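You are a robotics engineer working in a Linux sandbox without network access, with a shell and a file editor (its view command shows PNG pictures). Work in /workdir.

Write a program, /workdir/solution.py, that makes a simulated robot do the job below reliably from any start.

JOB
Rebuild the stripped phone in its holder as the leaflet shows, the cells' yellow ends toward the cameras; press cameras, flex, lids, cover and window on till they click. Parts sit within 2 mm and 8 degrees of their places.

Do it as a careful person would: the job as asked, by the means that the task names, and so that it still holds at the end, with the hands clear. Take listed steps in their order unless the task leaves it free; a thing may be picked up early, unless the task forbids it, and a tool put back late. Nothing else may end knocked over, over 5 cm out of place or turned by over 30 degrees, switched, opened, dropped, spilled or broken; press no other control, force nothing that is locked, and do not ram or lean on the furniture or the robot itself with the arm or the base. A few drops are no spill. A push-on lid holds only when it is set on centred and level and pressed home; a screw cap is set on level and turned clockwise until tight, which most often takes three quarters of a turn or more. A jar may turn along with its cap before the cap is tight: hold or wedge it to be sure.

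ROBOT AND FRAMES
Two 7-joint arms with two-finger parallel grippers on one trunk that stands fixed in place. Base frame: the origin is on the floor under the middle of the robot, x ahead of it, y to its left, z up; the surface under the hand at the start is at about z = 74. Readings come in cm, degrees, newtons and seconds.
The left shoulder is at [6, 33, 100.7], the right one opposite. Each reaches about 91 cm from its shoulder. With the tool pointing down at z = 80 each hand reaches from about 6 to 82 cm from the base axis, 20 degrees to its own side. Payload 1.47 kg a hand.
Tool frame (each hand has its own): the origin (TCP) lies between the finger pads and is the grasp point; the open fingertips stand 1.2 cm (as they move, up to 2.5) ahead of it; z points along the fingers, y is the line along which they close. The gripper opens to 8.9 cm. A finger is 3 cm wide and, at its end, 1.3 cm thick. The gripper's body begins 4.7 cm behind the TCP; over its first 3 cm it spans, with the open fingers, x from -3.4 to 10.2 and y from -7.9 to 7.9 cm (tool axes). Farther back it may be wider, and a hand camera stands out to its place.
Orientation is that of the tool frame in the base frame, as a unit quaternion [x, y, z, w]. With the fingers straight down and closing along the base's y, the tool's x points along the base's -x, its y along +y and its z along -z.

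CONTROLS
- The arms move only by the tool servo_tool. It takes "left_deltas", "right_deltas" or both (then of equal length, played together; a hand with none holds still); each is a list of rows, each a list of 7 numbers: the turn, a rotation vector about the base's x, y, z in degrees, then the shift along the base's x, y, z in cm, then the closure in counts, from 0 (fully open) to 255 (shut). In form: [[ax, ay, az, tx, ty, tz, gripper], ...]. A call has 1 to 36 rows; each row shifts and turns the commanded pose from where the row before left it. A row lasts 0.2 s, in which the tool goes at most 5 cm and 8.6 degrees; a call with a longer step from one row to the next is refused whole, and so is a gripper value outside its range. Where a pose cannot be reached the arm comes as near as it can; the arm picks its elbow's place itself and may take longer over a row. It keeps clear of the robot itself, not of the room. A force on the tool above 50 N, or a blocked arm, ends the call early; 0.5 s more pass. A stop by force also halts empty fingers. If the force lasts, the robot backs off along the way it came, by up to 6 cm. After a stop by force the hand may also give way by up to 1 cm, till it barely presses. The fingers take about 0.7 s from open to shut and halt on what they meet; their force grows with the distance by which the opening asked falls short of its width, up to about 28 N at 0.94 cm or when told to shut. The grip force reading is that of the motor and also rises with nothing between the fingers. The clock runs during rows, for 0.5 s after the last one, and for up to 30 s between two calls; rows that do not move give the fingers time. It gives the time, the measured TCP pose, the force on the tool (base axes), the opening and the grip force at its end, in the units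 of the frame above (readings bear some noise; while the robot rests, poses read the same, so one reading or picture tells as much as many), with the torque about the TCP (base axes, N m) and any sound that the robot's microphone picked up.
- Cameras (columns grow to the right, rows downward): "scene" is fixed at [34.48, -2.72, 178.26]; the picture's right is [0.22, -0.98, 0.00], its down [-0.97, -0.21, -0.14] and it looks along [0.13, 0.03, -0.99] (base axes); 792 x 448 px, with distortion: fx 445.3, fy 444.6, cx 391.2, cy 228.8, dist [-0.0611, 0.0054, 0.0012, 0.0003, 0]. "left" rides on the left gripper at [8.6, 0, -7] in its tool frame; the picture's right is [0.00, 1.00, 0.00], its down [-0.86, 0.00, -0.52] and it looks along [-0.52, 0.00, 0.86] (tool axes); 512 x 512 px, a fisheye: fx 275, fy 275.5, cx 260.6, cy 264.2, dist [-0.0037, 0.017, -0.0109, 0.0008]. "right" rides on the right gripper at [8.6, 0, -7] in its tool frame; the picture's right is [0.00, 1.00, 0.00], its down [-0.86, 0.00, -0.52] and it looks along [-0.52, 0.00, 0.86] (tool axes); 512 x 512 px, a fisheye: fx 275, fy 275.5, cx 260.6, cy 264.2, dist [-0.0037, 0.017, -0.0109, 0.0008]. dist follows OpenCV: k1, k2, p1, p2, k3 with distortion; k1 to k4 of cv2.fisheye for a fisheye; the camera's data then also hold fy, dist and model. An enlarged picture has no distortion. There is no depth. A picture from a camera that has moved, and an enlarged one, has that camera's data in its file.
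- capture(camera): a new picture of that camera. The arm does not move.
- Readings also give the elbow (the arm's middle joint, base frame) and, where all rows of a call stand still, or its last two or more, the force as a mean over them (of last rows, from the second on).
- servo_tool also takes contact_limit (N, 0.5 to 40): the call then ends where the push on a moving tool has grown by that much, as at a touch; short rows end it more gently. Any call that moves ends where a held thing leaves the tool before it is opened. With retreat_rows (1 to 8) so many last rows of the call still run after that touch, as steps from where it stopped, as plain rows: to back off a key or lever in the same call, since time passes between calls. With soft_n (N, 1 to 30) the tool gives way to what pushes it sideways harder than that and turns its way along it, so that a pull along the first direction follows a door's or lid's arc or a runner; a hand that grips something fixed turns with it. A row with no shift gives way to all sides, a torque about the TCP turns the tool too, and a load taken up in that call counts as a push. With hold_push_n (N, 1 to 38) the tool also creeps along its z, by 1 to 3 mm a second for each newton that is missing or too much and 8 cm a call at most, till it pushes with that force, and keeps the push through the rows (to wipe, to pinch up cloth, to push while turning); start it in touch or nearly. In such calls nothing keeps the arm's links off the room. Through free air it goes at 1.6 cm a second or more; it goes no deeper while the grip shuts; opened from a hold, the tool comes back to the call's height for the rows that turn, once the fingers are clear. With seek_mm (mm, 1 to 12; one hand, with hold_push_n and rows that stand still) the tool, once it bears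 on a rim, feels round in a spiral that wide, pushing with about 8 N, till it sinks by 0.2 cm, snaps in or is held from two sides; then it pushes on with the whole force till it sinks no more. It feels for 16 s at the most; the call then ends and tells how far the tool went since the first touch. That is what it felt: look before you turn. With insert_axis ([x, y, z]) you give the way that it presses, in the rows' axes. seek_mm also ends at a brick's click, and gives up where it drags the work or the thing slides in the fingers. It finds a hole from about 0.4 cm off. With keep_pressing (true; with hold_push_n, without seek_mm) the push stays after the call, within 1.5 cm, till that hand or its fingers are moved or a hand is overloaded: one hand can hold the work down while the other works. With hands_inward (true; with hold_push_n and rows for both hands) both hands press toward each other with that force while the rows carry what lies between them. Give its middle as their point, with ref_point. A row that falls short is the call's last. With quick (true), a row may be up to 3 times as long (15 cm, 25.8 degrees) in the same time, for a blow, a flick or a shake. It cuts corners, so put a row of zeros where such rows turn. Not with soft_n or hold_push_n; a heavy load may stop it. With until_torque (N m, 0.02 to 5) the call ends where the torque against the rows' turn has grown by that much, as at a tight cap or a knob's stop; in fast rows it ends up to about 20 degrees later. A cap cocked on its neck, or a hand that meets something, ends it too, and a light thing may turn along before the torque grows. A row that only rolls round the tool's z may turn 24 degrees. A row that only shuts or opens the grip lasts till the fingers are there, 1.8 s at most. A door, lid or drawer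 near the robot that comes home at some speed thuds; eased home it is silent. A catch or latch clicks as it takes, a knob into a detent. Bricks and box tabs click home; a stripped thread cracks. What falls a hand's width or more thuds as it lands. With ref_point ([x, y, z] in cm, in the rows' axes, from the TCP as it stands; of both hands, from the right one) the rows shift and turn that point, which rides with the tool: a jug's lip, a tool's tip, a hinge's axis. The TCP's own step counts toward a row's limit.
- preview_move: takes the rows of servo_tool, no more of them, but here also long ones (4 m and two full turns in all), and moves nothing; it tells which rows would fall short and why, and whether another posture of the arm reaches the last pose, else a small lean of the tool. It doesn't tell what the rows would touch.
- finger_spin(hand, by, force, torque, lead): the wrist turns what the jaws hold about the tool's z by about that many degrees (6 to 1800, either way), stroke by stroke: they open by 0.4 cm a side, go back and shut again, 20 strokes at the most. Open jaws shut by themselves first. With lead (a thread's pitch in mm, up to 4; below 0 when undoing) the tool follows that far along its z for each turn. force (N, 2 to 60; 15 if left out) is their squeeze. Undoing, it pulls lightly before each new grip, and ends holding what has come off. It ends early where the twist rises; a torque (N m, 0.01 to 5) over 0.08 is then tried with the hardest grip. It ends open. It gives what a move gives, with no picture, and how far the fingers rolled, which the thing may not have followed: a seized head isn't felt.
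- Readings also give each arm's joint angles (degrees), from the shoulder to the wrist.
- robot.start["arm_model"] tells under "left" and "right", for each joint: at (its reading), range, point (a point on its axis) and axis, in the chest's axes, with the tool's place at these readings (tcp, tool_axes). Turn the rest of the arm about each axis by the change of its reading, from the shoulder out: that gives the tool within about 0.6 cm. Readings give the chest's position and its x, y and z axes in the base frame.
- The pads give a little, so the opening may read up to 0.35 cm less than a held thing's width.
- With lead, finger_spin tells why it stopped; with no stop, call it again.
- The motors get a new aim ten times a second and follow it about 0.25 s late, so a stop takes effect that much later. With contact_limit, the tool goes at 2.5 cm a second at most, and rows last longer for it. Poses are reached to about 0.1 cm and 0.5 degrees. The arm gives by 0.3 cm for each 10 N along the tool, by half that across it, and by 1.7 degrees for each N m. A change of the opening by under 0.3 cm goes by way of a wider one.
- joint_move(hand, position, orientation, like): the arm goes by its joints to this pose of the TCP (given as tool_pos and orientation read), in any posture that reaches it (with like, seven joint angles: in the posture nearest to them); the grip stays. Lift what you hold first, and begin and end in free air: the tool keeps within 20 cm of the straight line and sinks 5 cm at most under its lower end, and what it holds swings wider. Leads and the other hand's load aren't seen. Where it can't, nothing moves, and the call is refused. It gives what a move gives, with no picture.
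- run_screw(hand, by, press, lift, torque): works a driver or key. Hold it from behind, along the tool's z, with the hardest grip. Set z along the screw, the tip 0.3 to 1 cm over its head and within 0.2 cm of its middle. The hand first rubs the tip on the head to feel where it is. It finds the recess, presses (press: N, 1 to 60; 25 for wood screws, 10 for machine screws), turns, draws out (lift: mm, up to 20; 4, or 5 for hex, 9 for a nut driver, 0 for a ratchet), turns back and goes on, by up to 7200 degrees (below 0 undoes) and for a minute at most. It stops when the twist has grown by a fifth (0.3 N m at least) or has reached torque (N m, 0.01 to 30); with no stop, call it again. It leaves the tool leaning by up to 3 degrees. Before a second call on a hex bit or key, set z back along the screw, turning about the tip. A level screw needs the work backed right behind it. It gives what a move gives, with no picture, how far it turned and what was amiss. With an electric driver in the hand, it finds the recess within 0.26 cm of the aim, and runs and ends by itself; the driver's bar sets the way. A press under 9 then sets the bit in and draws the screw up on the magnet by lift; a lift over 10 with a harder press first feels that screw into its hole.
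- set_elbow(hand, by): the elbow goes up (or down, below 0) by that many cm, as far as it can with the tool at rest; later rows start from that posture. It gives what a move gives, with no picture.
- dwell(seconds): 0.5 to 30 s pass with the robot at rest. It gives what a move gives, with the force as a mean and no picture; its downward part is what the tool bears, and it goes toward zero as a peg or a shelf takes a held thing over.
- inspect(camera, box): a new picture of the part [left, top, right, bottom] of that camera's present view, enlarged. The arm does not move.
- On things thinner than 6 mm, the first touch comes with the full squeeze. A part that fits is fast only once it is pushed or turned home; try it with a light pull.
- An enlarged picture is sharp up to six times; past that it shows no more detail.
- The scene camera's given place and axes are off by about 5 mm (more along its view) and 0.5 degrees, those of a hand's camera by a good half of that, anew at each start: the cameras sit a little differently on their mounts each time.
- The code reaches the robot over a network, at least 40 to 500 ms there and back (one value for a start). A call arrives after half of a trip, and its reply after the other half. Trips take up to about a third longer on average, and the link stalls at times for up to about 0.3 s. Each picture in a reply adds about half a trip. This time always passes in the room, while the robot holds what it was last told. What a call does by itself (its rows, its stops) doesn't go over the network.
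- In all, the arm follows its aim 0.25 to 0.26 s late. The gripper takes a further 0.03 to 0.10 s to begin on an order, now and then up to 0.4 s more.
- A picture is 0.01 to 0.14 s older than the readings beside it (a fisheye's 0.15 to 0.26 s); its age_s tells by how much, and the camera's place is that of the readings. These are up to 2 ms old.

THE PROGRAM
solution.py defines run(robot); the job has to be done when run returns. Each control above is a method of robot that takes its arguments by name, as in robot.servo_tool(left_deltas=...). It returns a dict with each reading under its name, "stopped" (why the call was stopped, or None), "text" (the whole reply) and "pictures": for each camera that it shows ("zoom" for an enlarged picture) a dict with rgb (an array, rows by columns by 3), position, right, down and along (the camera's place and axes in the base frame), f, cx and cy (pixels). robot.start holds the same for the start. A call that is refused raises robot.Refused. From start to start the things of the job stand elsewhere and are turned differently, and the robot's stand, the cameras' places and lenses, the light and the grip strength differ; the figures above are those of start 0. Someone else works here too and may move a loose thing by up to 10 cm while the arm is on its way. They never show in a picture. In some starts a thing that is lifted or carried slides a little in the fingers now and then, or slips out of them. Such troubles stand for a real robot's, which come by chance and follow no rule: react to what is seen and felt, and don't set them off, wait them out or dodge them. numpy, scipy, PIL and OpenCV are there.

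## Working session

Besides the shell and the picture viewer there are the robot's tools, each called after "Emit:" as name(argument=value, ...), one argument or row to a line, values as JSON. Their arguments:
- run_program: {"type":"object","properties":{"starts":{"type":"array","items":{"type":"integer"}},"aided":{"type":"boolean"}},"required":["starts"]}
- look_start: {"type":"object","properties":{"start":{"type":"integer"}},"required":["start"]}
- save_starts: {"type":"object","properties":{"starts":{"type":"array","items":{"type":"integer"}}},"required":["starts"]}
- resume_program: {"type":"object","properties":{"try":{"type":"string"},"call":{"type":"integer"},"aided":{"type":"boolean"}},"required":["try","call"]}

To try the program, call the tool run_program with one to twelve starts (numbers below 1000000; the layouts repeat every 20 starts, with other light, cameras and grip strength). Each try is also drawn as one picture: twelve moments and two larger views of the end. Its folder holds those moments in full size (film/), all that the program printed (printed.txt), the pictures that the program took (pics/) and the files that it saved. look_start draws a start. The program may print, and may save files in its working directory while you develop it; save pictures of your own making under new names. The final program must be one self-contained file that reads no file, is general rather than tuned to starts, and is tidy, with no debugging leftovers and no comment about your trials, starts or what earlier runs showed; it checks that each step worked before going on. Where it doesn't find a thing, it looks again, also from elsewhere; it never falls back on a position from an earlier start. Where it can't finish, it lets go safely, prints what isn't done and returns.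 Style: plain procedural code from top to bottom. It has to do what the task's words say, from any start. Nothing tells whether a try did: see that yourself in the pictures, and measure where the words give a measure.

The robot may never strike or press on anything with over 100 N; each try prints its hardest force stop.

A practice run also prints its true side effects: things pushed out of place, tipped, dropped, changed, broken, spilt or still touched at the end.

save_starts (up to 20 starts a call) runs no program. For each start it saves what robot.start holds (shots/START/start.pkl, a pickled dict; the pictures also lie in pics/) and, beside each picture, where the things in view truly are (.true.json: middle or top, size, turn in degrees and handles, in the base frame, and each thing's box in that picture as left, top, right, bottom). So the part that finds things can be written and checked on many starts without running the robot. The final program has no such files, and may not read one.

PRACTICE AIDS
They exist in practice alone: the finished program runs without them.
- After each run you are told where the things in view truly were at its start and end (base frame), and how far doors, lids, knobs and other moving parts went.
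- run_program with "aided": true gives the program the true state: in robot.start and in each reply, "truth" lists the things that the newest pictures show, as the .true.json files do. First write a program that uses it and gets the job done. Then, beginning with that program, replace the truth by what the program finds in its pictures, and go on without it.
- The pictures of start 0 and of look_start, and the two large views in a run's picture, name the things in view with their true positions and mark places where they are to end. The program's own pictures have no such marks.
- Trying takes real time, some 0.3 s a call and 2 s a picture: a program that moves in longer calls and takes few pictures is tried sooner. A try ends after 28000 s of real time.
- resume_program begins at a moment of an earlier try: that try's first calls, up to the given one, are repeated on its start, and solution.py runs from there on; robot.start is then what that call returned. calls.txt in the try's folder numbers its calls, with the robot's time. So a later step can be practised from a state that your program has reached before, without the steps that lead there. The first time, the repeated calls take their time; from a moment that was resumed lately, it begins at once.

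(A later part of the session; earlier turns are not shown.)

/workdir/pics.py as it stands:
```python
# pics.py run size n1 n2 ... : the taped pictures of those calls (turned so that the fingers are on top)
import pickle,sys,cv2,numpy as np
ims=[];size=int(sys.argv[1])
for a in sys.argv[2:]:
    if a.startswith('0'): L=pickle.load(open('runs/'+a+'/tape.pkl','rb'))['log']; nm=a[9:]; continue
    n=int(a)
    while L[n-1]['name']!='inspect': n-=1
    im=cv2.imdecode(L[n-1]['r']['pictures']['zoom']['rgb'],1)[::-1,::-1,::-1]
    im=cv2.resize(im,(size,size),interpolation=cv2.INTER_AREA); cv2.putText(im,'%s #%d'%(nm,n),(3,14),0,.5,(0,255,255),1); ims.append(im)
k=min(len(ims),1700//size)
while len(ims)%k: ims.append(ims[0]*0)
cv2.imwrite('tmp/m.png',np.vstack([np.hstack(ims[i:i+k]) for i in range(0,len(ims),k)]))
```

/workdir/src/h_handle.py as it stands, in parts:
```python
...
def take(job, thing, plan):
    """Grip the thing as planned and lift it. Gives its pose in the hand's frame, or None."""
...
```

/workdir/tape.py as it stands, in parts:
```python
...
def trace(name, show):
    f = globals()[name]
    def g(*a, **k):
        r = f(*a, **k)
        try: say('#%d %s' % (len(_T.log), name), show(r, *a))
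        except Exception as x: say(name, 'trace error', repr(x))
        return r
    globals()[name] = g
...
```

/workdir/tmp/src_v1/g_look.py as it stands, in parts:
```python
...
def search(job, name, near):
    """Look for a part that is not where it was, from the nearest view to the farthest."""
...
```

Emit:
run_program(
  starts=[0,2,4,12,8,19],
  aided=true,
)

```text
start 0: the program ran to its end; ended at 857 s after 431 calls; force stops 0; side effects: none; picture: runs/024_start0/film.png
truly, at the start (base frame, cm): battery cell middle [50.4, -20.3, 74.3], turned 76.0 degrees; battery cell middle [48.6, 17.2, 74.3], turned -134.0 degrees; earpiece middle [73.3, -13.8, 74.3], turned -9.0 degrees; main board middle [66.1, 20.4, 74.3], turned 138.0 degrees; usb board middle [54.8, 19.4, 74.3], turned 140.0 degrees; loudspeaker middle [40.8, 0.5, 74.3], turned 135.0 degrees; vibration motor middle [43.1, -14.0, 74.3], turned 133.0 degrees; front camera middle [65.0, -20.2, 74.3], turned 32.0 degrees; wide camera middle [57.1, -13.8, 74.4], turned -172.0 degrees; zoom camera middle [43.9, 24.8, 74.4], turned 138.0 degrees; flex bridge middle [63.3, -12.5, 74.3], turned 46.0 degrees; copper shield lid middle [41.0, 1.7, 74.6], turned -139.0 degrees; speaker lid middle [49.4, 9.0, 74.2], turned 138.0 degrees; teal back cover middle [64.4, -28.9, 74.5], turned 87.0 degrees; camera window middle [72.6, -19.9, 74.2], turned 155.0 degrees; end guide middle [54.2, 42.5, 75.1], turned -88.0 degrees
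truly, at the end (base frame, cm): battery cell middle [49.0, -24.5, 74.3], turned 72.0 degrees; battery cell middle [48.6, 17.2, 74.3], turned -134.0 degrees; earpiece middle [73.3, -13.8, 74.3], turned -9.0 degrees; main board middle [66.1, 20.4, 74.3], turned 138.0 degrees; usb board middle [54.1, 18.4, 74.3], turned 138.0 degrees; loudspeaker middle [40.9, 0.6, 74.3], turned 136.0 degrees; vibration motor middle [43.1, -14.0, 74.3], turned 133.0 degrees; front camera middle [65.0, -20.2, 74.3], turned 32.0 degrees; wide camera middle [57.1, -13.8, 74.4], turned -172.0 degrees; zoom camera middle [43.9, 24.8, 74.4], turned 138.0 degrees; flex bridge middle [39.2, -4.9, 74.3], turned 50.0 degrees; copper shield lid middle [40.2, 7.2, 74.2], turned -6.0 degrees; speaker lid middle [49.4, 9.0, 74.2], turned 138.0 degrees; teal back cover middle [64.4, -28.9, 74.5], turned 87.0 degrees; camera window middle [72.6, -19.9, 74.2], turned 155.0 degrees; laminating mould middle [48.0, 62.5, 76.6], turned -90.0 degrees
cpu 97 calls 431 t 857

start 2: the program ran to its end; ended at 941 s after 519 calls; force stops 0; side effects: none; picture: runs/024_start2/film.png
truly, at the start (base frame, cm): battery cell middle [32.6, -5.9, 74.3], turned 158.0 degrees; battery cell middle [54.2, 9.7, 74.3], turned 156.0 degrees; earpiece middle [42.7, -19.9, 74.3], turned -108.0 degrees; main board middle [36.5, 8.0, 74.3], turned 42.0 degrees; usb board middle [49.4, -19.2, 74.3], turned -86.0 degrees; loudspeaker middle [39.1, -19.8, 74.3], turned 69.0 degrees; vibration motor middle [54.7, -5.8, 74.3], turned 47.0 degrees; front camera middle [58.3, -23.0, 74.3], turned -33.0 degrees; wide camera middle [36.9, 3.2, 74.4], turned 42.0 degrees; zoom camera middle [61.4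, 12.6, 74.4], turned 102.0 degrees; flex bridge middle [33.8, -34.6, 74.3], turned -29.0 degrees; speaker lid middle [58.9, -16.9, 75.3], turned 64.0 degrees; teal back cover middle [47.1, -33.1, 74.8], turned 80.0 degrees; camera window middle [45.8, -35.0, 74.2], turned -162.0 degrees; end guide middle [44.2, 32.5, 75.1], turned -88.0 degrees; end guide middle [38.0, 32.6, 75.1], turned -94.0 degrees
truly, at the end (base frame, cm): battery cell middle [32.6, -5.9, 74.3], turned 158.0 degrees; battery cell middle [54.2, 9.7, 74.3], turned 156.0 degrees; earpiece middle [33.1, -20.7, 74.3], turned -131.0 degrees; main board middle [34.7, -26.2, 74.3], turned 80.0 degrees; usb board middle [49.4, -19.2, 74.3], turned -86.0 degrees; loudspeaker middle [39.1, -19.8, 74.3], turned 69.0 degrees; vibration motor middle [54.7, -5.8, 74.3], turned 47.0 degrees; front camera middle [58.3, -23.0, 74.3], turned -33.0 degrees; wide camera middle [36.9, 3.2, 74.4], turned 42.0 degrees; zoom camera middle [61.4, 12.6, 74.4], turned 102.0 degrees; flex bridge middle [33.8, -34.6, 74.3], turned -29.0 degrees; copper shield lid middle [52.6, -35.4, 74.2], turned 82.0 degrees; speaker lid middle [52.4, -24.0, 74.2], turned 40.0 degrees; teal back cover middle [44.5, 8.0, 74.5], turned -170.0 degrees; camera window middle [41.7, -28.8, 74.2], turned 117.0 degrees; laminating mould middle [38.0, 52.5, 76.6], turned -90.0 degrees
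cpu 115 calls 519 t 941

start 4: the program ran to its end; ended at 738 s after 377 calls; force stops 0; side effects: none; picture: runs/024_start4/film.png
truly, at the start (base frame, cm): battery cell middle [38.7, 11.7, 74.3], turned -6.0 degrees; battery cell middle [46.5, 11.7, 74.3], turned 147.0 degrees; earpiece middle [39.6, -13.7, 74.3], turned -166.0 degrees; main board middle [46.5, -17.7, 74.3], turned -167.0 degrees; usb board middle [25.1, -13.9, 74.3], turned 101.0 degrees; loudspeaker middle [24.7, -2.4, 74.3], turned 93.0 degrees; vibration motor middle [32.6, -20.4, 74.3], turned 69.0 degrees; front camera middle [33.9, 6.5, 74.3], turned -25.0 degrees; wide camera middle [25.3, 7.4, 74.4], turned -4.0 degrees; zoom camera middle [54.1, 17.7, 74.4], turned 175.0 degrees; flex bridge middle [58.1, -16.7, 74.3], turned 84.0 degrees; copper shield lid middle [35.2, 17.3, 74.2], turned -10.0 degrees; speaker lid middle [51.9, -20.9, 74.2], turned -81.0 degrees; teal back cover middle [32.2, -32.3, 74.5], turned 120.0 degrees; camera window middle [34.4, -16.0, 74.2], turned 25.0 degrees; parts rest middle [53.5, -5.0, 74.5], turned -90.0 degrees
truly, at the end (base frame, cm): battery cell middle [38.7, 11.7, 74.3], turned -6.0 degrees; battery cell middle [46.5, 11.7, 74.3], turned 147.0 degrees; earpiece middle [39.6, -13.7, 74.3], turned -166.0 degrees; main board middle [46.5, -17.7, 74.3], turned -167.0 degrees; usb board middle [25.1, -13.9, 74.3], turned 101.0 degrees; loudspeaker middle [24.7, -2.4, 74.3], turned 93.0 degrees; vibration motor middle [43.3, -30.9, 74.6], turned 10.0 degrees; front camera middle [33.9, 6.5, 74.3], turned -25.0 degrees; wide camera middle [25.3, 7.4, 74.4], turned -4.0 degrees; zoom camera middle [54.1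, 17.7, 74.4], turned 175.0 degrees; flex bridge middle [41.5, -22.8, 74.3], turned -10.0 degrees; copper shield lid middle [35.2, 17.3, 74.2], turned -10.0 degrees; speaker lid middle [47.1, -23.4, 74.2], turned -81.0 degrees; teal back cover middle [32.2, -32.3, 74.5], turned 120.0 degrees; camera window middle [34.4, -16.0, 74.2], turned 25.0 degrees; laminating mould middle [33.0, 57.5, 76.6], turned -90.0 degrees
cpu 98 calls 377 t 738

start 12: the program ran to its end; ended at 1205 s after 658 calls; force stops 0; side effects: none; picture: runs/024_start12/film.png
truly, at the start (base frame, cm): battery cell middle [36.0, 26.7, 74.3], turned -107.0 degrees; battery cell middle [34.4, 6.3, 74.3], turned -145.0 degrees; earpiece middle [40.4, 18.1, 74.3], turned -77.0 degrees; main board middle [35.4, -13.9, 74.3], turned 116.0 degrees; usb board middle [51.7, -18.5, 74.3], turned 32.0 degrees; loudspeaker middle [58.4, -16.1, 74.3], turned -101.0 degrees; vibration motor middle [43.6, -16.4, 74.3], turned -95.0 degrees; front camera middle [51.1, 21.4, 74.3], turned 35.0 degrees; wide camera middle [49.5, 7.6, 74.4], turned -27.0 degrees; zoom camera middle [50.2, 12.5, 74.4], turned 103.0 degrees; flex bridge middle [50.0, -24.9, 74.3], turned -135.0 degrees; copper shield lid middle [36.8, 24.4, 74.6], turned 90.0 degrees; speaker lid middle [44.4, -17.8, 74.5], turned 8.0 degrees; teal back cover middle [51.4, -35.0, 74.5], turned 73.0 degrees; camera window middle [35.9, -27.7, 74.2], turned 82.0 degrees; parts rest middle [58.5, -5.0, 74.5], turned -90.0 degrees
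truly, at the end (base frame, cm): battery cell middle [32.5, 13.0, 74.3], turned -90.0 degrees; battery cell middle [52.9, 17.2, 74.3], turned -129.0 degrees; earpiece middle [40.4, 18.1, 74.3], turned -77.0 degrees; main board middle [35.4, -13.9, 74.3], turned 116.0 degrees; usb board middle [42.7, -26.2, 74.3], turned -170.0 degrees; loudspeaker middle [58.4, -16.1, 74.3], turned -101.0 degrees; vibration motor middle [43.6, -16.4, 74.3], turned -95.0 degrees; front camera middle [44.7, 14.2, 74.3], turned 69.0 degrees; wide camera middle [49.5, 7.6, 74.4], turned -27.0 degrees; zoom camera middle [50.2, 12.5, 74.4], turned 103.0 degrees; flex bridge middle [50.0, -24.9, 74.3], turned -135.0 degrees; copper shield lid middle [32.5, 21.0, 74.2], turned 140.0 degrees; speaker lid middle [39.9, -21.2, 74.2], turned 110.0 degrees; teal back cover middle [51.4, -35.0, 74.5], turned 73.0 degrees; camera window middle [35.9, -27.7, 74.2], turned 82.0 degrees; laminating mould middle [38.0, 57.5, 76.6], turned -90.0 degrees
cpu 115 calls 658 t 1205

start 8: the program ran to its end; ended at 1160 s after 515 calls; force stops 0; side effects: none; picture: runs/024_start8/film.png
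truly, at the start (base frame, cm): battery cell middle [26.3, 3.1, 74.3], turned 31.0 degrees; battery cell middle [45.6, 18.9, 74.3], turned 95.0 degrees; earpiece middle [56.9, 7.6, 74.3], turned -21.0 degrees; main board middle [43.2, 10.9, 74.3], turned 50.0 degrees; usb board middle [28.3, 17.7, 74.3], turned 99.0 degrees; loudspeaker middle [61.5, -0.2, 74.3], turned -93.0 degrees; vibration motor middle [28.0, -13.8, 74.3], turned -98.0 degrees; front camera middle [26.3, 25.3, 74.3], turned 8.0 degrees; wide camera middle [35.3, 4.8, 74.4], turned -17.0 degrees; zoom camera middle [40.3, 3.9, 74.4], turned 83.0 degrees; flex bridge middle [28.5, -30.7, 74.3], turned 123.0 degrees; copper shield lid middle [25.7, -4.1, 74.2], turned -13.0 degrees; speaker lid middle [57.2, -19.7, 74.2], turned -80.0 degrees; teal back cover middle [41.1, -24.9, 74.5], turned -50.0 degrees; camera window middle [34.4, 16.1, 74.2], turned 169.0 degrees; parts rest middle [53.5, -5.0, 74.5], turned -90.0 degrees
truly, at the end (base frame, cm): battery cell middle [26.3, 3.1, 74.3], turned 31.0 degrees; battery cell middle [45.6, 18.9, 74.3], turned 95.0 degrees; earpiece middle [56.9, 7.6, 74.3], turned -21.0 degrees; main board middle [50.1, 13.7, 74.3], turned -179.0 degrees; usb board middle [28.3, 17.7, 74.3], turned 99.0 degrees; loudspeaker middle [61.5, -0.2, 74.3], turned -93.0 degrees; vibration motor middle [28.0, -13.8, 74.3], turned -98.0 degrees; front camera middle [26.3, 25.3, 74.3], turned 8.0 degrees; wide camera middle [35.3, 4.8, 74.4], turned -17.0 degrees; zoom camera middle [40.3, 3.9, 74.4], turned 83.0 degrees; flex bridge middle [28.5, -30.7, 74.3], turned 123.0 degrees; copper shield lid middle [25.7, -4.1, 74.2], turned -13.0 degrees; speaker lid middle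 [57.2, -19.7, 74.2], turned -80.0 degrees; teal back cover middle [37.5, -23.1, 74.5], turned 10.0 degrees; camera window middle [35.2, 13.8, 74.2], turned -90.0 degrees; laminating mould middle [33.0, 57.5, 76.6], turned -90.0 degrees
cpu 130 calls 515 t 1160

start 19: the program ran to its end; ended at 944 s after 579 calls; force stops 0; side effects: none; picture: runs/024_start19/film.png
truly, at the start (base frame, cm): battery cell middle [24.2, 0.8, 74.3], turned -164.0 degrees; battery cell middle [37.8, 10.4, 74.3], turned -74.0 degrees; earpiece middle [45.8, 16.6, 74.3], turned 43.0 degrees; main board middle [28.8, 16.2, 74.3], turned 164.0 degrees; usb board middle [41.0, -17.1, 74.3], turned -108.0 degrees; loudspeaker middle [48.1, 7.2, 74.3], turned 22.0 degrees; vibration motor middle [47.4, -11.6, 74.3], turned 62.0 degrees; front camera middle [28.2, 8.8, 74.3], turned -159.0 degrees; wide camera middle [29.8, -16.7, 74.4], turned -103.0 degrees; zoom camera middle [62.5, -2.8, 74.4], turned 134.0 degrees; flex bridge middle [43.3, -24.0, 74.3], turned -30.0 degrees; copper shield lid middle [38.6, -9.5, 75.4], turned 159.0 degrees; speaker lid middle [24.4, 4.5, 74.5], turned -110.0 degrees; teal back cover middle [40.5, -37.8, 74.5], turned 80.0 degrees; camera window middle [36.1, 1.2, 74.9], turned -46.0 degrees; thumb nut middle [53.0, 32.7, 74.8], turned 90.0 degrees
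truly, at the end (base frame, cm): battery cell middle [24.2, 0.8, 74.3], turned -164.0 degrees; battery cell middle [37.8, 10.4, 74.3], turned -74.0 degrees; earpiece middle [43.8, 4.6, 74.3], turned 29.0 degrees; main board middle [30.0, -22.6, 74.3], turned 170.0 degrees; usb board middle [41.0, -17.1, 74.3], turned -108.0 degrees; loudspeaker middle [48.1, 7.2, 74.3], turned 22.0 degrees; vibration motor middle [47.4, -11.6, 74.3], turned 62.0 degrees; front camera middle [28.2, 8.8, 74.3], turned -159.0 degrees; wide camera middle [29.8, -16.7, 74.4], turned -103.0 degrees; zoom camera middle [62.5, -2.8, 74.4], turned 134.0 degrees; flex bridge middle [43.3, -24.0, 74.3], turned -30.0 degrees; copper shield lid middle [38.6, -9.5, 75.4], turned 159.0 degrees; speaker lid middle [24.4, 4.5, 74.5], turned -110.0 degrees; teal back cover middle [40.5, -37.8, 74.5], turned 80.0 degrees; camera window middle [35.8, 2.0, 74.3], turned -52.0 degrees; laminating mould middle [33.0, 57.5, 76.6], turned -90.0 degrees
cpu 119 calls 579 t 944
```

```bash
cd /workdir && cat > ex9.py <<'E'
import sys,re
for d in sys.argv[1:]:
    print('==',d)
    for l in open('runs/'+d+'/trace.txt'):
        l=l.rstrip()
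        if ' glance ' in l or 'calibrate' in l or ' survey ' in l or 'sight_held' in l or ' press ' in l: continue
        if ' take ' in l:
            m=re.match(r'(\S+) take (.*?) (left|right) take.*lean (-?\d+) slant (\d+) => (None|.*?) w (\S+)',l); print(m[1],'take',m[3],'lean',m[4],'FAIL' if m[6]=='None' else 'ok','w',m[7]); continue
        if ' roll_over ' in l: continue
        if ' lay_down ' in l: print(l.split()[0],'laid'); continue
        l=re.sub(r'\s+',' ',l).replace('[ ','[').replace(' ]',']').replace('measure True ','M ').replace('measure False','M NO')
        # keep only the nearest truth
        if 'TRUE' in l:
            head,*T=l.split(' TRUE '); m=re.search(r'\[(\S+) (\S+)',head); x,y=float(m[1]),float(m[2].rstrip(']'))
            T.sort(key=lambda t:(float(t[1:].split(',')[0])-x)**2+(float(t.split(',')[1])-y)**2); l=head+' T'+T[0].replace(',','')
        if ', 2up' in l: l=l[:l.index('|')+1]+l[l.index(', 2up')+1:]
        print(l[:230])
E
python3 ex9.py 024_start0 024_start4
```

```text
== 024_start0
#61 M cover [64.47 -28.75 74.] y176.8 t0.0 flat | up 0.89 z0.2 t0 T[64.4 -28.9 74.5] top 75.00 y177 t0
#66 M copper lid [41.03 1.63 74.47] y132.6 t15.8 raised | 2up 0.84 z0.5 t16 T[41.0 1.7 74.6] top 75.20 y-49 t16
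#68 M cell [50.26 -20.22 74.] y165.6 t0.0 flat | up 0.94 z-0.2 t0 T[50.4 -20.3 74.3] top 74.50 y166 t0
#71 M front camera [64.95 -20.22 74.] y31.8 t0.0 flat | up 0.98 z-0.0 t0 T[65.0 -20.2 74.3] top 74.50 y122 t0
#76 M loudspeaker [41.15 0.15 74.] y46.6 t42.9 raised | 2up 0.56 z0.0 t43 T[40.8 0.5 74.3] top 74.50 y225 t0
#84 take right lean 0 ok w 2.26
 #88 servo_tool stopped in row 10: the held thing left the tool; the commanded pose is now the measured one
#96 look_for copper lid [40.67 7.03 74.]: copper lid 0.88 [40.1 7.1] z-0.0; copper lid 0.24 [65. -14.3] z0.2; copper lid 0.19 [49.4 9.] z-0.2 T[40.2 7.2 74.2] top 74.40 y84 t0
#96 laid
PART cell
#104 M cell [50.41 -20.34 74.] y166.0 t0.0 flat | up 0.88 z-0.1 t0 T[50.4 -20.3 74.3] top 74.50 y166 t0
#113 take right lean 0 ok w 2.37
#120 laid
#123 M cell [48.58 -25.99 74.] y160.2 t0.0 flat | up 0.89 z-0.1 t0 T[48.6 -26.0 74.3] top 74.50 y160 t0
#133 take right lean 65 ok w 5.38
#143 look_for cell [48.58 -25.99 74.28]: cell 0.81 [48.6 17.2] z-0.2; cell on its side 0.59 [49. -24.8] z-0.3; cell on its side 0.22 [34.4 -23.2] z0.1 T[49.0 -24.9 75.2] top 76.40 y160 t90
#148 M cell on its side [49.03 -24.95 74.] y70.2 t0.0 flat | 2up 0.06 z0.7 t11, 2down 0.35 z0.7 t11, 2side 0.87 z-0.0 t1 T[49.0 -24.9 75.2] top 76.40 y160 t90
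#158 take right lean 65 ok w 5.40
#167 look_for cell [49.03 -24.95 75.2]: cell 0.81 [48.6 17.2] z-0.2; cell upside down 0.41 [48.9 -25.1] z0.7; cell on its side 0.22 [34.4 -23.2] z0.1 T[48.8 -25.3 74.3] top 74.60 y-18 t180
#172 M cell upside down [48.86 -25.31 74.] y161.8 t0.0 flat | 2up 0.07 z0.4 t4, 2down 0.80 z0.1 t2, 2side 0.35 z0.2 t4 T[48.8 -25.3 74.3] top 74.60 y-18 t180
#182 take right lean 65 ok w 5.41
#192 look_for cell [48.86 -25.31 74.27]: cell 0.81 [48.6 17.2] z-0.2; cell on its side 0.38 [49.3 -24.3] z0.3; cell on its side 0.24 [34.3 -22.8] z-0.1 T[49.2 -24.1 75.2] top 76.40 y162 t90
#197 M cell on its side [49.17 -24.07 74.] y71.9 t0.0 flat | 2up 0.28 z1.0 t20, 2down 0.25 z1.2 t15, 2side 0.86 z0.1 t1 T[49.2 -24.1 75.2] top 76.40 y162 t90
#207 take right lean 65 ok w 5.39
#216 look_for cell [49.17 -24.07 75.2]: cell 0.81 [48.6 17.2] z-0.2; cell 0.67 [49. -24.4] z-0.2; cell on its side 0.24 [34.3 -22.8] z-0.1 T[48.9 -24.5 74.3] top 74.50 y162 t0
#223 M cell [48.72 17.19 74.] y-44.2 t0.0 flat | 2up 0.81 z0.1 t1, 2down 0.83 z0.1 t1, 2side 0.00 z-0.4 t11 T[48.6 17.2 74.3] top 74.50 y-44 t0
RIGHTED cell
PART flex
#226 M flex [63.2 -12.37 74.] y135.7 t0.0 flat | up 0.98 z-0.1 t0 T[63.3 -12.5 74.3] top 74.50 y136 t0
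#234 take right lean 0 ok w 1.00
#241 laid
#244 M flex [50.66 -15.91 74.] y80.1 t0.0 flat | up 0.99 z-0.1 t0 T[50.5 -15.9 74.3] top 74.50 y80 t0
#254 take right lean 65 ok w 1.00
#264 look_for flex [50.66 -15.91 74.28]: flex upside down 0.63 [50.3 -19.9] z0.5 T[50.2 -20.0 74.6] top 75.10 y78 t176
#269 M flex upside down [50.25 -19.77 74.42] y78.1 t4.4 raised | 2up 0.86 z-0.1 t4, 2down 0.86 z0.4 t4, 2side 0.52 z-0.3 t29 T[50.2 -20.0 74.6] top 75.10 y78 t176
#277 take right lean 0 ok w 1.02
#284 laid
#289 M flex upside down [42.52 -7.87 74.] y139.9 t0.0 flat | 2up 0.82 z-0.3 t2, 2down 0.83 z0.1 t7, 2side 0.00 z-0.7 t30 T[42.5 -8.0 74.3] top 74.50 y140 t180
#299 take right lean 65 ok w 1.00
#309 look_for flex [42.52 -7.87 74.03]: flex 0.72 [39.3 -4.8] z-0.4 T[39.2 -4.9 74.3] top 74.50 y140 t0
#314 M flex [39.22 -4.89 73.93] y139.8 t3.4 raised | 2up 0.93 z-0.1 t3, 2down 0.93 z0.4 t3, 2side 0.75 z-0.3 t35 T[39.2 -4.9 74.3] top 74.50 y140 t0
RIGHTED flex
PART usb board
#318 M usb board [54.82 19.41 74.] y-130.0 t0.0 flat | up 0.94 z0.0 t0 T[54.8 19.4 74.3] top 74.50 y230 t0
#328 take left lean 65 ok w 1.89
#338 look_for usb board [54.82 19.41 74.25]: T[54.1 18.6 74.9] top 75.90 y229 t90
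#380 M usb board on its side [54.05 18.4 74.] y49.2 t0.0 flat | 2up 0.21 z1.9 t19, 2down 0.37 z2.0 t36, 2end 0.74 z-0.0 t0, 2side 0.74 z-0.1 t0 T[54.1 18.6 74.9] top 75.90 y229 t90
#390 take left lean 65 ok w 1.87
#399 look_for usb board [54.05 18.4 74.95]: usb board upside down 0.74 [54.2 18.5] z-0.2; usb board upside down 0.21 [70. -5.9] z-0.7; usb board on its end 0.21 [66.2 -2.8] z-0.2 T[54.0 18.5 74.3] top 74.50 y229 t180
#404 M usb board upside down [54.15 18.46 74.] y139.6 t0.0 flat | 2up 0.00 z0.0 t10, 2down 0.95 z0.0 t1, 2end 0.01 z0.0 t5, 2side 0.02 z0.7 t2 T[54.0 18.5 74.3] top 74.50 y229 t180
#414 take left lean 65 ok w 1.87
#424 look_for usb board [54.15 18.46 74.25]: usb board 0.60 [54.2 18.6] z-0.1; usb board upside down 0.21 [70. -5.9] z-0.7; usb board on its end 0.21 [66.2 -2.8] z-0.2 T[54.1 18.4 74.3] top 74.50 y228 t0
#429 M usb board [54.16 18.45 74.] y-132.6 t0.0 flat | 2up 0.79 z-0.1 t1, 2down 0.54 z0.2 t26, 2end 0.36 z0.1 t31, 2side 0.29 z0.4 t12 T[54.1 18.4 74.3] top 74.50 y228 t0
RIGHTED usb board
cpu 97 calls 431 t 857
== 024_start4
#64 M cover [32.21 -32.29 74.] y-149.7 t0.0 flat | up 0.93 z0.1 t0 T[32.2 -32.3 74.5] top 75.00 y210 t0
PART flex
#68 M flex [58. -16.76 74.] y174.1 t0.0 flat | up 0.99 z-0.0 t0 T[58.1 -16.7 74.3] top 74.50 y174 t0
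#76 take right lean 0 ok w 0.99
#85 laid
#89 M flex [43.4 -24.92 74.] y120.1 t0.0 flat | up 0.99 z-0.2 t0 T[43.6 -24.9 74.3] top 74.50 y120 t0
#99 take right lean 65 ok w 1.00
 #103 servo_tool stopped in row 1: the held thing left the tool; the commanded pose is now the measured one
#109 look_for flex [43.4 -24.92 74.27]: flex upside down 0.71 [46.1 -29.6] z-0.5 T[45.8 -29.0 74.3] top 74.50 y120 t180
#114 M flex upside down [45.91 -29.28 74.] y120.3 t0.0 flat | 2up 0.00 z-0.5 t1, 2down 0.89 z-0.0 t1, 2side 0.00 z-0.4 t21 T[45.8 -29.0 74.3] top 74.50 y120 t180
#123 take right lean 0 ok w 0.90
#131 laid
#138 M flex [41.47 -22.94 73.7] y79.9 t4.4 raised | 2up 0.85 z-0.3 t4, 2down 0.85 z0.2 t4, 2side 0.44 z-0.2 t59 T[41.5 -22.8 74.3] top 74.50 y80 t180
RIGHTED flex
PART motor
#142 M motor [32.52 -20.38 74.] y0.0 t0.0 flat | up 0.99 z-0.0 t0 T[32.6 -20.4 74.3] top 74.50 y159 t0
#152 take right lean 65 FAIL w 0.67
#158 look_for motor [32.52 -20.38 74.25]: motor 0.79 [32.6 -20.4] z-0.0; motor on its side 0.57 [39.5 -13.7] z0.4; motor on its side 0.56 [38. -10.7] z1.1 T[32.6 -20.4 74.3] top 74.50 y159 t0
#166 M motor [32.6 -20.34 74.29] y-2.2 t1.4 raised | 2up 0.79 z0.3 t1, 2down 0.81 z0.2 t1, 2side 0.60 z0.3 t42 T[32.6 -20.4 74.3] top 74.50 y159 t0
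#175 take right lean 0 ok w 1.08
#182 laid
#188 M motor [29.46 -22.93 74.1] y-7.1 t3.0 raised | 2up 0.88 z0.1 t3, 2down 0.87 z0.1 t1, 2side 0.66 z0.0 t26 T[29.4 -23.0 74.3] top 74.50 y122 t0
#196 take right lean 0 ok w 1.09
#203 laid
#210 M motor [43.45 -31.09 74.] y10.1 t0.0 flat | 2up 0.90 z0.1 t1, 2down 0.91 z0.1 t1, 2side 0.64 z0.0 t55 T[43.5 -31.1 74.3] top 74.50 y134 t0
#222 take right lean 65 ok w 1.09
#231 look_for motor [43.45 -31.09 74.25]: motor on its side 0.74 [52.1 -20.7] z-0.1; motor on its side 0.57 [39.5 -13.7] z0.4; motor on its side 0.56 [38. -10.7] z1.1 T[43.3 -30.9 74.6] top 75.30 y100 t90
#239 M NO motor on its side [52.13 -20.74 73.92] y13.6 t2.5 raised | 2up 0.35 z0.4 t55, 2down 0.58 z0.1 t56, 2side 0.59 z0.5 t51 T[43.3 -30.9 74.6] top 75.30 y100 t90
#246 M motor on its side [38.71 -10.1 74.85] y91.6 t58.1 raised | 2up 0.37 z0.8 t51, 2down 0.62 z1.1 t34, 2side 0.68 z0.9 t58 T[43.3 -30.9 74.6] top 75.30 y100 t90
#250 take right lean 0 FAIL w 1.25
#257 M motor [39.86 -13.51 73.7] y9.4 t50.1 raised | 2up 0.65 z-0.3 t50, 2down 0.42 z2.0 t20, 2side 0.61 z0.5 t13 T[43.3 -30.9 74.6] top 75.30 y100 t90
RIGHTED motor
PART speaker lid
#259 M speaker lid [51.86 -20.91 74.] y9.1 t0.0 flat | up 0.97 z0.2 t0 T[51.9 -20.9 74.2] top 74.40 y9 t0
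#267 take right lean 0 ok w 2.22
#274 laid
#277 M speaker lid [47.52 -24.84 74.] y9.8 t0.0 flat | up 0.98 z0.2 t0 T[47.5 -24.9 74.2] top 74.40 y10 t0
#287 take right lean 65 ok w 2.23
#297 look_for speaker lid [47.52 -24.84 74.2]: speaker lid on its end 0.83 [47.1 -24.] z0.5; speaker lid on its end 0.41 [45.3 -18.4] z0.1; speaker lid on its side 0.21 [46.2 -18.8] z0.1 T[47.3 -24.0 74.9] top 75.70 y190 t90
#302 M speaker lid on its side [47.27 -24.06 74.] y100.3 t0.0 flat | 2up 0.34 z0.9 t58, 2down 0.47 z1.9 t42, 2end 0.68 z0.3 t30, 2side 0.84 z0.0 t1 T[47.3 -24.0 74.9] top 75.70 y190 t90
#312 take right lean 65 ok w 2.26
#321 look_for speaker lid [47.27 -24.06 74.85]: speaker lid upside down 0.85 [47.3 -24.2] z0.6; speaker lid on its end 0.61 [40. -14.1] z0.0; speaker lid on its end 0.41 [45.3 -18.4] z0.1 T[47.3 -24.3 74.2] top 74.40 y189 t180
#326 M speaker lid upside down [47.28 -24.2 74.] y9.2 t0.0 flat | 2up 0.43 z0.2 t45, 2down 0.89 z0.2 t1, 2end 0.61 z-0.1 t49, 2side 0.63 z-0.3 t42 T[47.3 -24.3 74.2] top 74.40 y189 t180
#336 take right lean 65 ok w 2.25
#346 look_for speaker lid [47.28 -24.2 74.2]: speaker lid on its end 0.86 [46.9 -23.2] z0.1; speaker lid on its end 0.61 [40. -14.1] z0.0; speaker lid on its end 0.41 [45.3 -18.4] z0.1 T[47.1 -23.3 74.9] top 75.70 y189 t90
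#351 M speaker lid on its side [47.12 -23.22 74.] y99.1 t0.0 flat | 2up 0.32 z0.3 t24, 2down 0.46 z1.8 t43, 2end 0.65 z0.1 t30, 2side 0.83 z-0.0 t0 T[47.1 -23.3 74.9] top 75.70 y189 t90
#361 take right lean 65 ok w 2.25
#370 look_for speaker lid [47.12 -23.22 74.85]: speaker lid on its side 0.76 [47. -22.7] z-1.0; speaker lid 0.73 [47.1 -23.4] z0.3; speaker lid on its end 0.61 [40. -14.1] z0.0 T[47.1 -23.4 74.2] top 74.40 y9 t0
#375 M speaker lid [47.07 -23.28 74.31] y9.2 t0.5 raised | 2up 0.87 z0.3 t0, 2down 0.59 z0.3 t9, 2end 0.50 z-0.0 t4, 2side 0.45 z-0.3 t36 T[47.1 -23.4 74.2] top 74.40 y9 t0
RIGHTED speaker lid
cpu 98 calls 377 t 738
```

```bash
cd /workdir && python3 pics.py 280 024_start4 114 138 231 239 246 257 2>&1 | tail -3; cp tmp/m.png tmp/m1.png; python3 pics.py 280 024_start0 269 289 314 338 380 223; python3 -c "
import cv2,numpy as np
a=cv2.imread('/workdir/tmp/m1.png');b=cv2.imread('/workdir/tmp/m.png');cv2.imwrite('/workdir/tmp/m.png',np.vstack([a,b]))"; python3 ex9.py 024_start2 024_start8
```

```text
== 024_start2
#64 M speaker lid [58.84 -16.75 75.18] y153.7 t1.0 raised | 2up 0.87 z1.2 t1 T[58.9 -16.9 75.3] top 75.60 y154 t1
#69 M cover [47.07 -33.12 74.34] y170.4 t4.1 raised | 2up 0.83 z0.3 t4 T[47.1 -33.1 74.8] top 75.60 y170 t4
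#73 M cell [54.19 9.66 74.01] y-114.0 t0.0 flat | 2up 0.83 z-0.1 t1 T[54.2 9.7 74.3] top 74.50 y246 t0
#77 M NO copper lid [41.38 -3.97 74.13] y-0.9 t7.0 raised | 2up 0.30 z0.1 t8
#86 M NO window [54.57 10.51 74.19] y66.4 t3.5 raised | 2up 0.31 z-0.1 t29 T[45.8 -35.0 74.2] top 74.40 y-72 t0
#96 take right lean 0 ok w 2.25
#103 laid
#110 M wide camera [36.86 3.23 74.01] y42.4 t0.0 flat | 2up 0.91 z0.1 t0 T[36.9 3.2 74.4] top 74.70 y132 t0
#114 M NO copper lid [45.42 -3.98 74.15] y-0.8 t7.9 raised | 2up 0.24 z0.1 t27
#118 M NO window [37.33 2.76 73.91] y139.9 t1.0 raised | 2up 0.26 z-0.2 t3 T[45.8 -35.0 74.2] top 74.40 y-72 t0
#126 take right lean 0 ok w 6.03
#133 laid
#138 M cover [44.48 7.93 74.01] y-80.2 t0.0 flat | up 0.94 z0.1 t0 T[44.5 8.0 74.5] top 75.00 y-80 t0
PART main board
#140 M main board [36.39 8.02 74.01] y132.4 t0.0 flat | up 0.97 z0.1 t0 T[36.5 8.0 74.3] top 74.50 y132 t0
#148 take right lean 0 ok w 1.38
#156 laid
#160 M main board [34.64 -26.2 74.01] y169.7 t0.0 flat | up 0.97 z-0.1 t0 T[34.7 -26.2 74.3] top 74.50 y170 t0
#170 take right lean 65 FAIL w 2.13
#176 look_for main board [34.64 -26.2 74.28]: main board 0.71 [34.5 -26.2] z0.0 T[34.7 -26.2 74.3] top 74.50 y170 t0
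#184 M main board [34.67 -26.1 74.01] y169.8 t0.0 flat | 2up 0.87 z0.2 t0, 2down 0.91 z-0.2 t1 T[34.7 -26.2 74.3] top 74.50 y170 t0
#194 take right lean 65 FAIL w 2.08
#200 look_for main board [34.67 -26.1 74.28]: main board 0.71 [34.7 -26.2] z0.1 T[34.7 -26.2 74.3] top 74.50 y170 t0
#208 M main board [34.63 -26.25 74.01] y169.8 t0.0 flat | 2up 0.92 z-0.1 t1, 2down 0.60 z0.4 t38 T[34.7 -26.2 74.3] top 74.50 y170 t0
#218 take right lean 65 FAIL w 2.16
#224 look_for main board [34.63 -26.25 74.28]: main board 0.69 [34.6 -26.1] z0.1 T[34.7 -26.2 74.3] top 74.50 y170 t0
#232 M main board [34.69 -26.24 74.01] y169.6 t0.0 flat | 2up 0.88 z0.1 t1, 2down 0.71 z-0.2 t4 T[34.7 -26.2 74.3] top 74.50 y170 t0
UNTURNED main board
PART window
#234 M window [45.69 -35.05 74.01] y108.3 t0.0 flat | up 0.93 z0.1 t0 T[45.8 -35.0 74.2] top 74.40 y-72 t0
#242 take right lean 0 ok w 3.79
#250 laid
#254 M window [42.46 -29.85 74.01] y30.2 t0.0 flat | up 0.94 z0.1 t0 T[42.5 -29.9 74.2] top 74.40 y210 t0
#266 take right lean 65 ok w 3.77
#276 look_for window [42.46 -29.85 74.21]: window on its side 0.53 [41.9 -28.8] z-0.1; window upside down 0.19 [42.3 -29.4] z-0.3 T[42.0 -28.9 75.0] top 76.10 y210 t90
#284 M window on its side [42. -29.06 74.01] y120.3 t0.0 flat | 2up 0.11 z1.0 t11, 2down 0.50 z-0.0 t41, 2side 0.72 z0.0 t6 T[42.0 -28.9 75.0] top 76.10 y210 t90
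#296 take right lean 65 ok w 3.80
#307 look_for window [42. -29.06 75.05]: window upside down 0.71 [41.9 -29.4] z0.2; window on its side 0.26 [58. -19.3] z-0.3; window upside down 0.17 [34. -26.2] z-0.9 T[42.1 -29.4 74.2] top 74.40 y28 t180
#315 M window upside down [42.03 -29.31 74.01] y28.1 t0.0 flat | 2up 0.15 z0.2 t7, 2down 0.85 z-0.1 t1, 2side 0.00 z-0.4 t5 T[42.1 -29.4 74.2] top 74.40 y28 t180
#327 take right lean 65 ok w 3.76
#337 look_for window [42.03 -29.31 74.21]: window on its side 0.58 [41.6 -28.3] z-0.1; window on its side 0.26 [58. -19.3] z-0.3; window upside down 0.17 [34. -26.2] z-0.9 T[41.5 -28.5 75.0] top 76.10 y208 t90
#345 M window on its side [41.55 -28.45 74.01] y117.9 t0.0 flat | 2up 0.40 z0.6 t22, 2down 0.54 z-0.3 t5, 2side 0.75 z0.1 t0 T[41.5 -28.5 75.0] top 76.10 y208 t90
#357 take right lean 65 ok w 3.81
#368 look_for window [41.55 -28.45 75.05]: window upside down 0.78 [41.5 -28.9] z0.2; window on its side 0.26 [58. -19.3] z-0.3; window upside down 0.17 [34. -26.2] z-0.9 T[41.7 -28.8 74.2] top 74.40 y207 t0
#376 M window [41.69 -28.79 74.01] y27.5 t0.0 flat | 2up 0.84 z0.1 t0, 2down 0.86 z0.1 t1, 2side 0.37 z-0.0 t1 T[41.7 -28.8 74.2] top 74.40 y207 t0
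RIGHTED window
PART earpiece
#380 M earpiece [42.68 -19.91 74.01] y161.8 t0.0 flat | up 0.99 z0.1 t0 T[42.7 -19.9 74.3] top 74.50 y-18 t0
#388 take right lean 0 ok w 1.63
#395 laid
#399 M earpiece [32.51 -20. 74.01] y140.2 t0.0 flat | up 0.99 z0.0 t0 T[32.6 -20.0 74.3] top 74.50 y-40 t0
#411 take right lean 65 ok w 1.59
#422 look_for earpiece [32.51 -20. 74.26]: earpiece on its end 0.86 [32.7 -20.3] z0.3; earpiece on its side 0.52 [41.6 -16.6] z4.0; earpiece upside down 0.49 [48.3 -10.9] z3.1 T[32.8 -20.3 74.4] top 74.80 y-40 t90
#430 M earpiece on its end [32.79 -20.28 74.01] y140.8 t0.0 flat | 2up 0.27 z0.0 t49, 2down 0.73 z0.3 t13, 2end 0.85 z-0.1 t4, 2side 0.55 z-0.1 t2 T[32.8 -20.3 74.4] top 74.80 y-40 t90
#440 take right lean 65 ok w 1.59
#451 look_for earpiece [32.79 -20.28 74.41]: earpiece upside down 0.94 [32.7 -20.3] z-0.4; earpiece on its end 0.56 [38. -11.4] z4.0; earpiece on its side 0.52 [41.6 -16.6] z4.0 T[32.8 -20.3 74.3] top 74.50 y-40 t180
#459 M earpiece upside down [32.68 -20.27 74.01] y140.2 t0.0 flat | 2up 0.24 z0.1 t1, 2down 0.81 z0.2 t1, 2end 0.63 z-0.3 t15, 2side 0.63 z0.3 t1 T[32.8 -20.3 74.3] top 74.50 y-40 t180
#469 take right lean 65 ok w 1.62
#480 look_for earpiece [32.68 -20.27 74.25]: earpiece on its end 0.80 [32.8 -20.5] z0.3; earpiece on its end 0.56 [38. -11.4] z4.0; earpiece on its side 0.55 [42.1 -16.5] z3.7 T[32.9 -20.6 74.4] top 74.80 y-40 t90
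#488 M earpiece on its end [32.89 -20.59 74.01] y140.4 t0.0 flat | 2up 0.33 z-0.1 t18, 2down 0.75 z0.1 t19, 2end 0.83 z-0.1 t5, 2side 0.66 z0.2 t54 T[32.9 -20.6 74.4] top 74.80 y-40 t90
#498 take right lean 65 ok w 1.59
#509 look_for earpiece [32.89 -20.59 74.41]: earpiece 0.94 [33.1 -20.7] z0.0; earpiece on its end 0.56 [38. -11.4] z4.0; earpiece on its side 0.55 [42.1 -16.5] z3.7 T[33.1 -20.7 74.3] top 74.50 y-41 t0
#517 M earpiece [33.05 -20.76 74.01] y139.1 t0.0 flat | 2up 0.88 z0.1 t0, 2down 0.89 z0.1 t0, 2end 0.77 z-0.0 t32, 2side 0.54 z-0.3 t49 T[33.1 -20.7 74.3] top 74.50 y-41 t0
RIGHTED earpiece
cpu 115 calls 519 t 941
== 024_start8
#66 M cover [41.16 -24.92 74.01] y40.5 t0.0 flat | up 0.89 z0.0 t0 T[41.1 -24.9 74.5] top 75.00 y40 t0
#68 M front camera [26.35 25.22 74.01] y8.3 t0.0 flat | up 0.96 z0.0 t0 T[26.3 25.3 74.3] top 74.50 y98 t0
#70 M main board [43.19 10.89 74.01] y139.9 t0.0 flat | up 0.94 z0.0 t0 T[43.2 10.9 74.3] top 74.50 y140 t0
PART window
#72 M window [34.49 16. 74.01] y79.1 t0.0 flat | up 0.94 z0.0 t0 T[34.4 16.1 74.2] top 74.40 y259 t0
#80 take right lean 0 ok w 2.08
#87 laid
#90 M window [31.51 -17.08 74.01] y40.2 t0.0 flat | up 0.89 z0.1 t0 T[31.5 -17.0 74.2] top 74.40 y220 t0
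#102 take right lean 65 ok w 3.78
#114 look_for window [31.51 -17.08 74.21]: window on its side 0.67 [36.2 -7.7] z1.3; window on its side 0.65 [38.6 -7.7] z1.7; window on its side 0.61 [41.9 -8.2] z2.8 T[32.2 -17.8 75.0] top 76.10 y220 t90
#120 M NO window on its side [36.2 -7.33 75.33] y90.3 t21.2 raised | 2up 0.25 z1.3 t46, 2down 0.40 z2.3 t15, 2side 0.25 z0.9 t26 T[32.2 -17.8 75.0] top 76.10 y220 t90
#124 M NO window on its side [38.81 -7.29 75.67] y88.0 t28.8 raised | 2up 0.28 z2.0 t37, 2down 0.52 z1.7 t32, 2side 0.55 z2.8 t38 T[32.2 -17.8 75.0] top 76.10 y220 t90
#128 M NO window on its side [42.18 -7.89 76.85] y86.8 t27.3 raised | 2up 0.27 z3.1 t31, 2down 0.54 z4.5 t34, 2side 0.57 z0.9 t52 T[32.2 -17.8 75.0] top 76.10 y220 t90
#134 M window on its side [32.28 -17.81 74.01] y130.3 t0.0 flat | 2up 0.08 z1.2 t10, 2down 0.51 z-0.1 t20, 2side 0.76 z-0.0 t1 T[32.2 -17.8 75.0] top 76.10 y220 t90
#146 take right lean 65 ok w 3.81
#157 look_for window [32.28 -17.81 75.05]: window on its side 0.68 [36.4 -8.2] z2.8; window upside down 0.63 [32. -17.5] z0.1; window on its side 0.54 [38.2 -11.2] z4.2 T[32.0 -17.5 74.2] top 74.40 y40 t180
#164 M NO window on its side [36.35 -7.84 76.81] y90.5 t22.1 raised | 2up 0.37 z5.5 t38, 2down 0.47 z3.5 t47, 2side 0.51 z0.1 t3 T[32.0 -17.5 74.2] top 74.40 y40 t180
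#170 M window upside down [32.15 -17.54 74.01] y39.9 t0.0 flat | 2up 0.12 z0.1 t8, 2down 0.76 z-0.1 t4, 2side 0.38 z-0.3 t11 T[32.0 -17.5 74.2] top 74.40 y40 t180
#180 take right lean 0 ok w 2.12
#188 laid
#193 M window upside down [35.49 14.78 74.01] y0.4 t0.0 flat | 2up 0.26 z-0.2 t7, 2down 0.80 z-0.2 t7, 2side 0.35 z-0.2 t6 T[35.4 14.9 74.2] top 74.40 y180 t180
#202 take left lean 65 FAIL w 4.21
#208 look_for window [35.49 14.78 74.21]: window upside down 0.61 [36.6 21.3] z0.2; window on its side 0.54 [38.2 -11.2] z4.2; window upside down 0.47 [35.2 -9.3] z2.8 T[36.7 21.4 74.2] top 74.40 y179 t180
#215 M window upside down [36.71 21.39 74.01] y-1.0 t0.0 flat | 2up 0.32 z0.2 t15, 2down 0.78 z-0.0 t1, 2side 0.33 z-0.0 t5 T[36.7 21.4 74.2] top 74.40 y179 t180
#223 take left lean 0 ok w 2.11
#230 laid
#236 M window upside down [35.28 14.8 74.01] y-0.2 t0.0 flat | 2up 0.22 z-0.1 t2, 2down 0.75 z-0.2 t1, 2side 0.31 z-0.1 t16 T[35.4 14.9 74.2] top 74.40 y180 t180
#246 take left lean 65 ok w 3.81
#256 look_for window [35.28 14.8 74.21]: window on its side 0.54 [38.2 -11.2] z4.2; window upside down 0.47 [35.2 -9.3] z2.8; window on its side 0.45 [35.3 13.7] z-0.3 T[35.2 13.7 75.0] top 76.10 y0 t90
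#261 M NO window on its side [38.4 -11.01 78.16] y87.7 t16.5 raised | 2up 0.27 z6.5 t43, 2down 0.49 z4.7 t46, 2side 0.58 z3.2 t13 T[35.2 13.7 75.0] top 76.10 y0 t90
#265 M NO window upside down [35.21 -9.3 76.84] y177.6 t8.1 raised | 2up 0.32 z4.9 t52, 2down 0.51 z4.1 t53, 2side 0.00 z0.1 t8 T[35.2 13.7 75.0] top 76.10 y0 t90
#271 M window on its side [35.11 13.62 74.01] y89.8 t0.0 flat | 2up 0.15 z0.5 t20, 2down 0.36 z0.9 t24, 2side 0.70 z0.1 t0 T[35.2 13.7 75.0] top 76.10 y0 t90
#283 take left lean 65 ok w 3.80
#292 look_for window [35.11 13.62 75.05]: window 0.64 [35.1 13.8] z0.2; window upside down 0.44 [38.7 -9.2] z2.6; window on its side 0.44 [45.1 17.7] z-0.4 T[35.2 13.8 74.2] top 74.40 y0 t0
#299 M window [35.18 13.63 74.01] y-0.4 t0.0 flat | 2up 0.88 z0.1 t1, 2down 0.84 z0.0 t1, 2side 0.37 z-0.3 t35 T[35.2 13.8 74.2] top 74.40 y0 t0
RIGHTED window
PART cover
#305 M cover [41.38 -25.03 74.01] y40.2 t0.0 flat | up 0.87 z0.0 t0 T[41.3 -25.1 74.5] top 75.00 y40 t0
#314 take right lean 0 ok w 5.92
#323 laid
#326 M cover [31.64 -18.98 74.01] y-100.2 t0.0 flat | up 0.93 z0.0 t0 T[31.6 -18.9 74.5] top 75.00 y260 t0
#336 take right lean 65 ok w 5.94
 #338 servo_tool the right forearm leant on something, up to 71 N | stopped in row 19: the arm was blocked (forearm on something outside); the commanded pose is now the measured one
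 #339 servo_tool the right forearm leant on something, up to 27 N
 #340 servo_tool the right forearm leant on something, up to 52 N | stopped in row 3: the arm was blocked (forearm on something outside); the commanded pose is now the measured one
 #341 servo_tool the right forearm leant on something, up to 38 N
 #342 servo_tool the right forearm leant on something, up to 31 N
#346 look_for cover [31.64 -18.98 74.49]: cover 0.32 [38.8 -17.7] z0.2 T[38.6 -17.4 74.8] top 75.60 y78 t177
#352 M cover [38.61 -17.5 74.08] y78.2 t7.2 raised | 2up 0.50 z0.1 t7, 2down 0.45 z0.4 t3 T[38.6 -17.4 74.8] top 75.60 y78 t177
#361 take right lean 0 ok w 5.93
#368 laid
#373 M cover upside down [47.59 -23.03 74.01] y80.2 t0.0 flat | 2up 0.72 z-0.3 t1, 2down 0.65 z-0.0 t0 T[47.5 -22.9 74.5] top 75.00 y80 t180
#383 take right lean 65 ok w 5.89
#393 look_for cover [47.59 -23.03 74.47]: cover upside down 0.26 [48.5 -19.2] z0.1 T[48.4 -19.2 74.5] top 75.00 y78 t180
#398 M NO cover upside down [48.51 -19.26 74.07] y77.6 t1.9 raised | 2up 0.40 z-0.2 t3, 2down 0.65 z-0.2 t1 T[48.4 -19.2 74.5] top 75.00 y78 t180
#406 M cover upside down [48.48 -19.25 74.01] y78.0 t0.0 flat | 2up 0.00 z-0.4 t0, 2down 0.71 z-0.1 t0 T[48.4 -19.2 74.5] top 75.00 y78 t180
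#416 take right lean 0 ok w 5.95
#423 laid
#429 M cover [37.6 -23.28 74.01] y99.8 t0.0 flat | 2up 0.68 z-0.2 t1, 2down 0.63 z-0.2 t1 T[37.5 -23.1 74.5] top 75.00 y100 t180
RIGHTED cover
PART main board
#431 M main board [43.22 10.84 74.01] y140.3 t0.0 flat | up 0.95 z-0.1 t0 T[43.2 10.9 74.3] top 74.50 y140 t0
#439 take right lean 0 ok w 1.42
#447 laid
#451 M main board [49.89 13.16 74.01] y-90.2 t0.0 flat | up 0.95 z-0.0 t0 T[49.8 13.3 74.3] top 74.50 y270 t0
#465 take left lean 65 ok w 3.22
#475 look_for main board [49.89 13.16 74.29]: main board upside down 0.53 [50. 13.5] z0.0 T[50.0 13.5 74.3] top 74.50 y-89 t180
#483 M main board upside down [50.05 13.54 74.01] y91.2 t0.0 flat | 2up 0.03 z0.4 t26, 2down 0.74 z-0.1 t9 T[50.0 13.5 74.3] top 74.50 y-89 t180
#495 take left lean 65 ok w 3.18
#505 look_for main board [50.05 13.54 74.29]: main board 0.53 [50. 13.7] z0.3 T[50.1 13.7 74.3] top 74.50 y-89 t0
#513 M main board [50.09 13.59 74.01] y-88.7 t0.0 flat | 2up 0.80 z-0.1 t0, 2down 0.51 z0.3 t36 T[50.1 13.7 74.3] top 74.50 y-89 t0
RIGHTED main board
cpu 130 calls 515 t 1160
```

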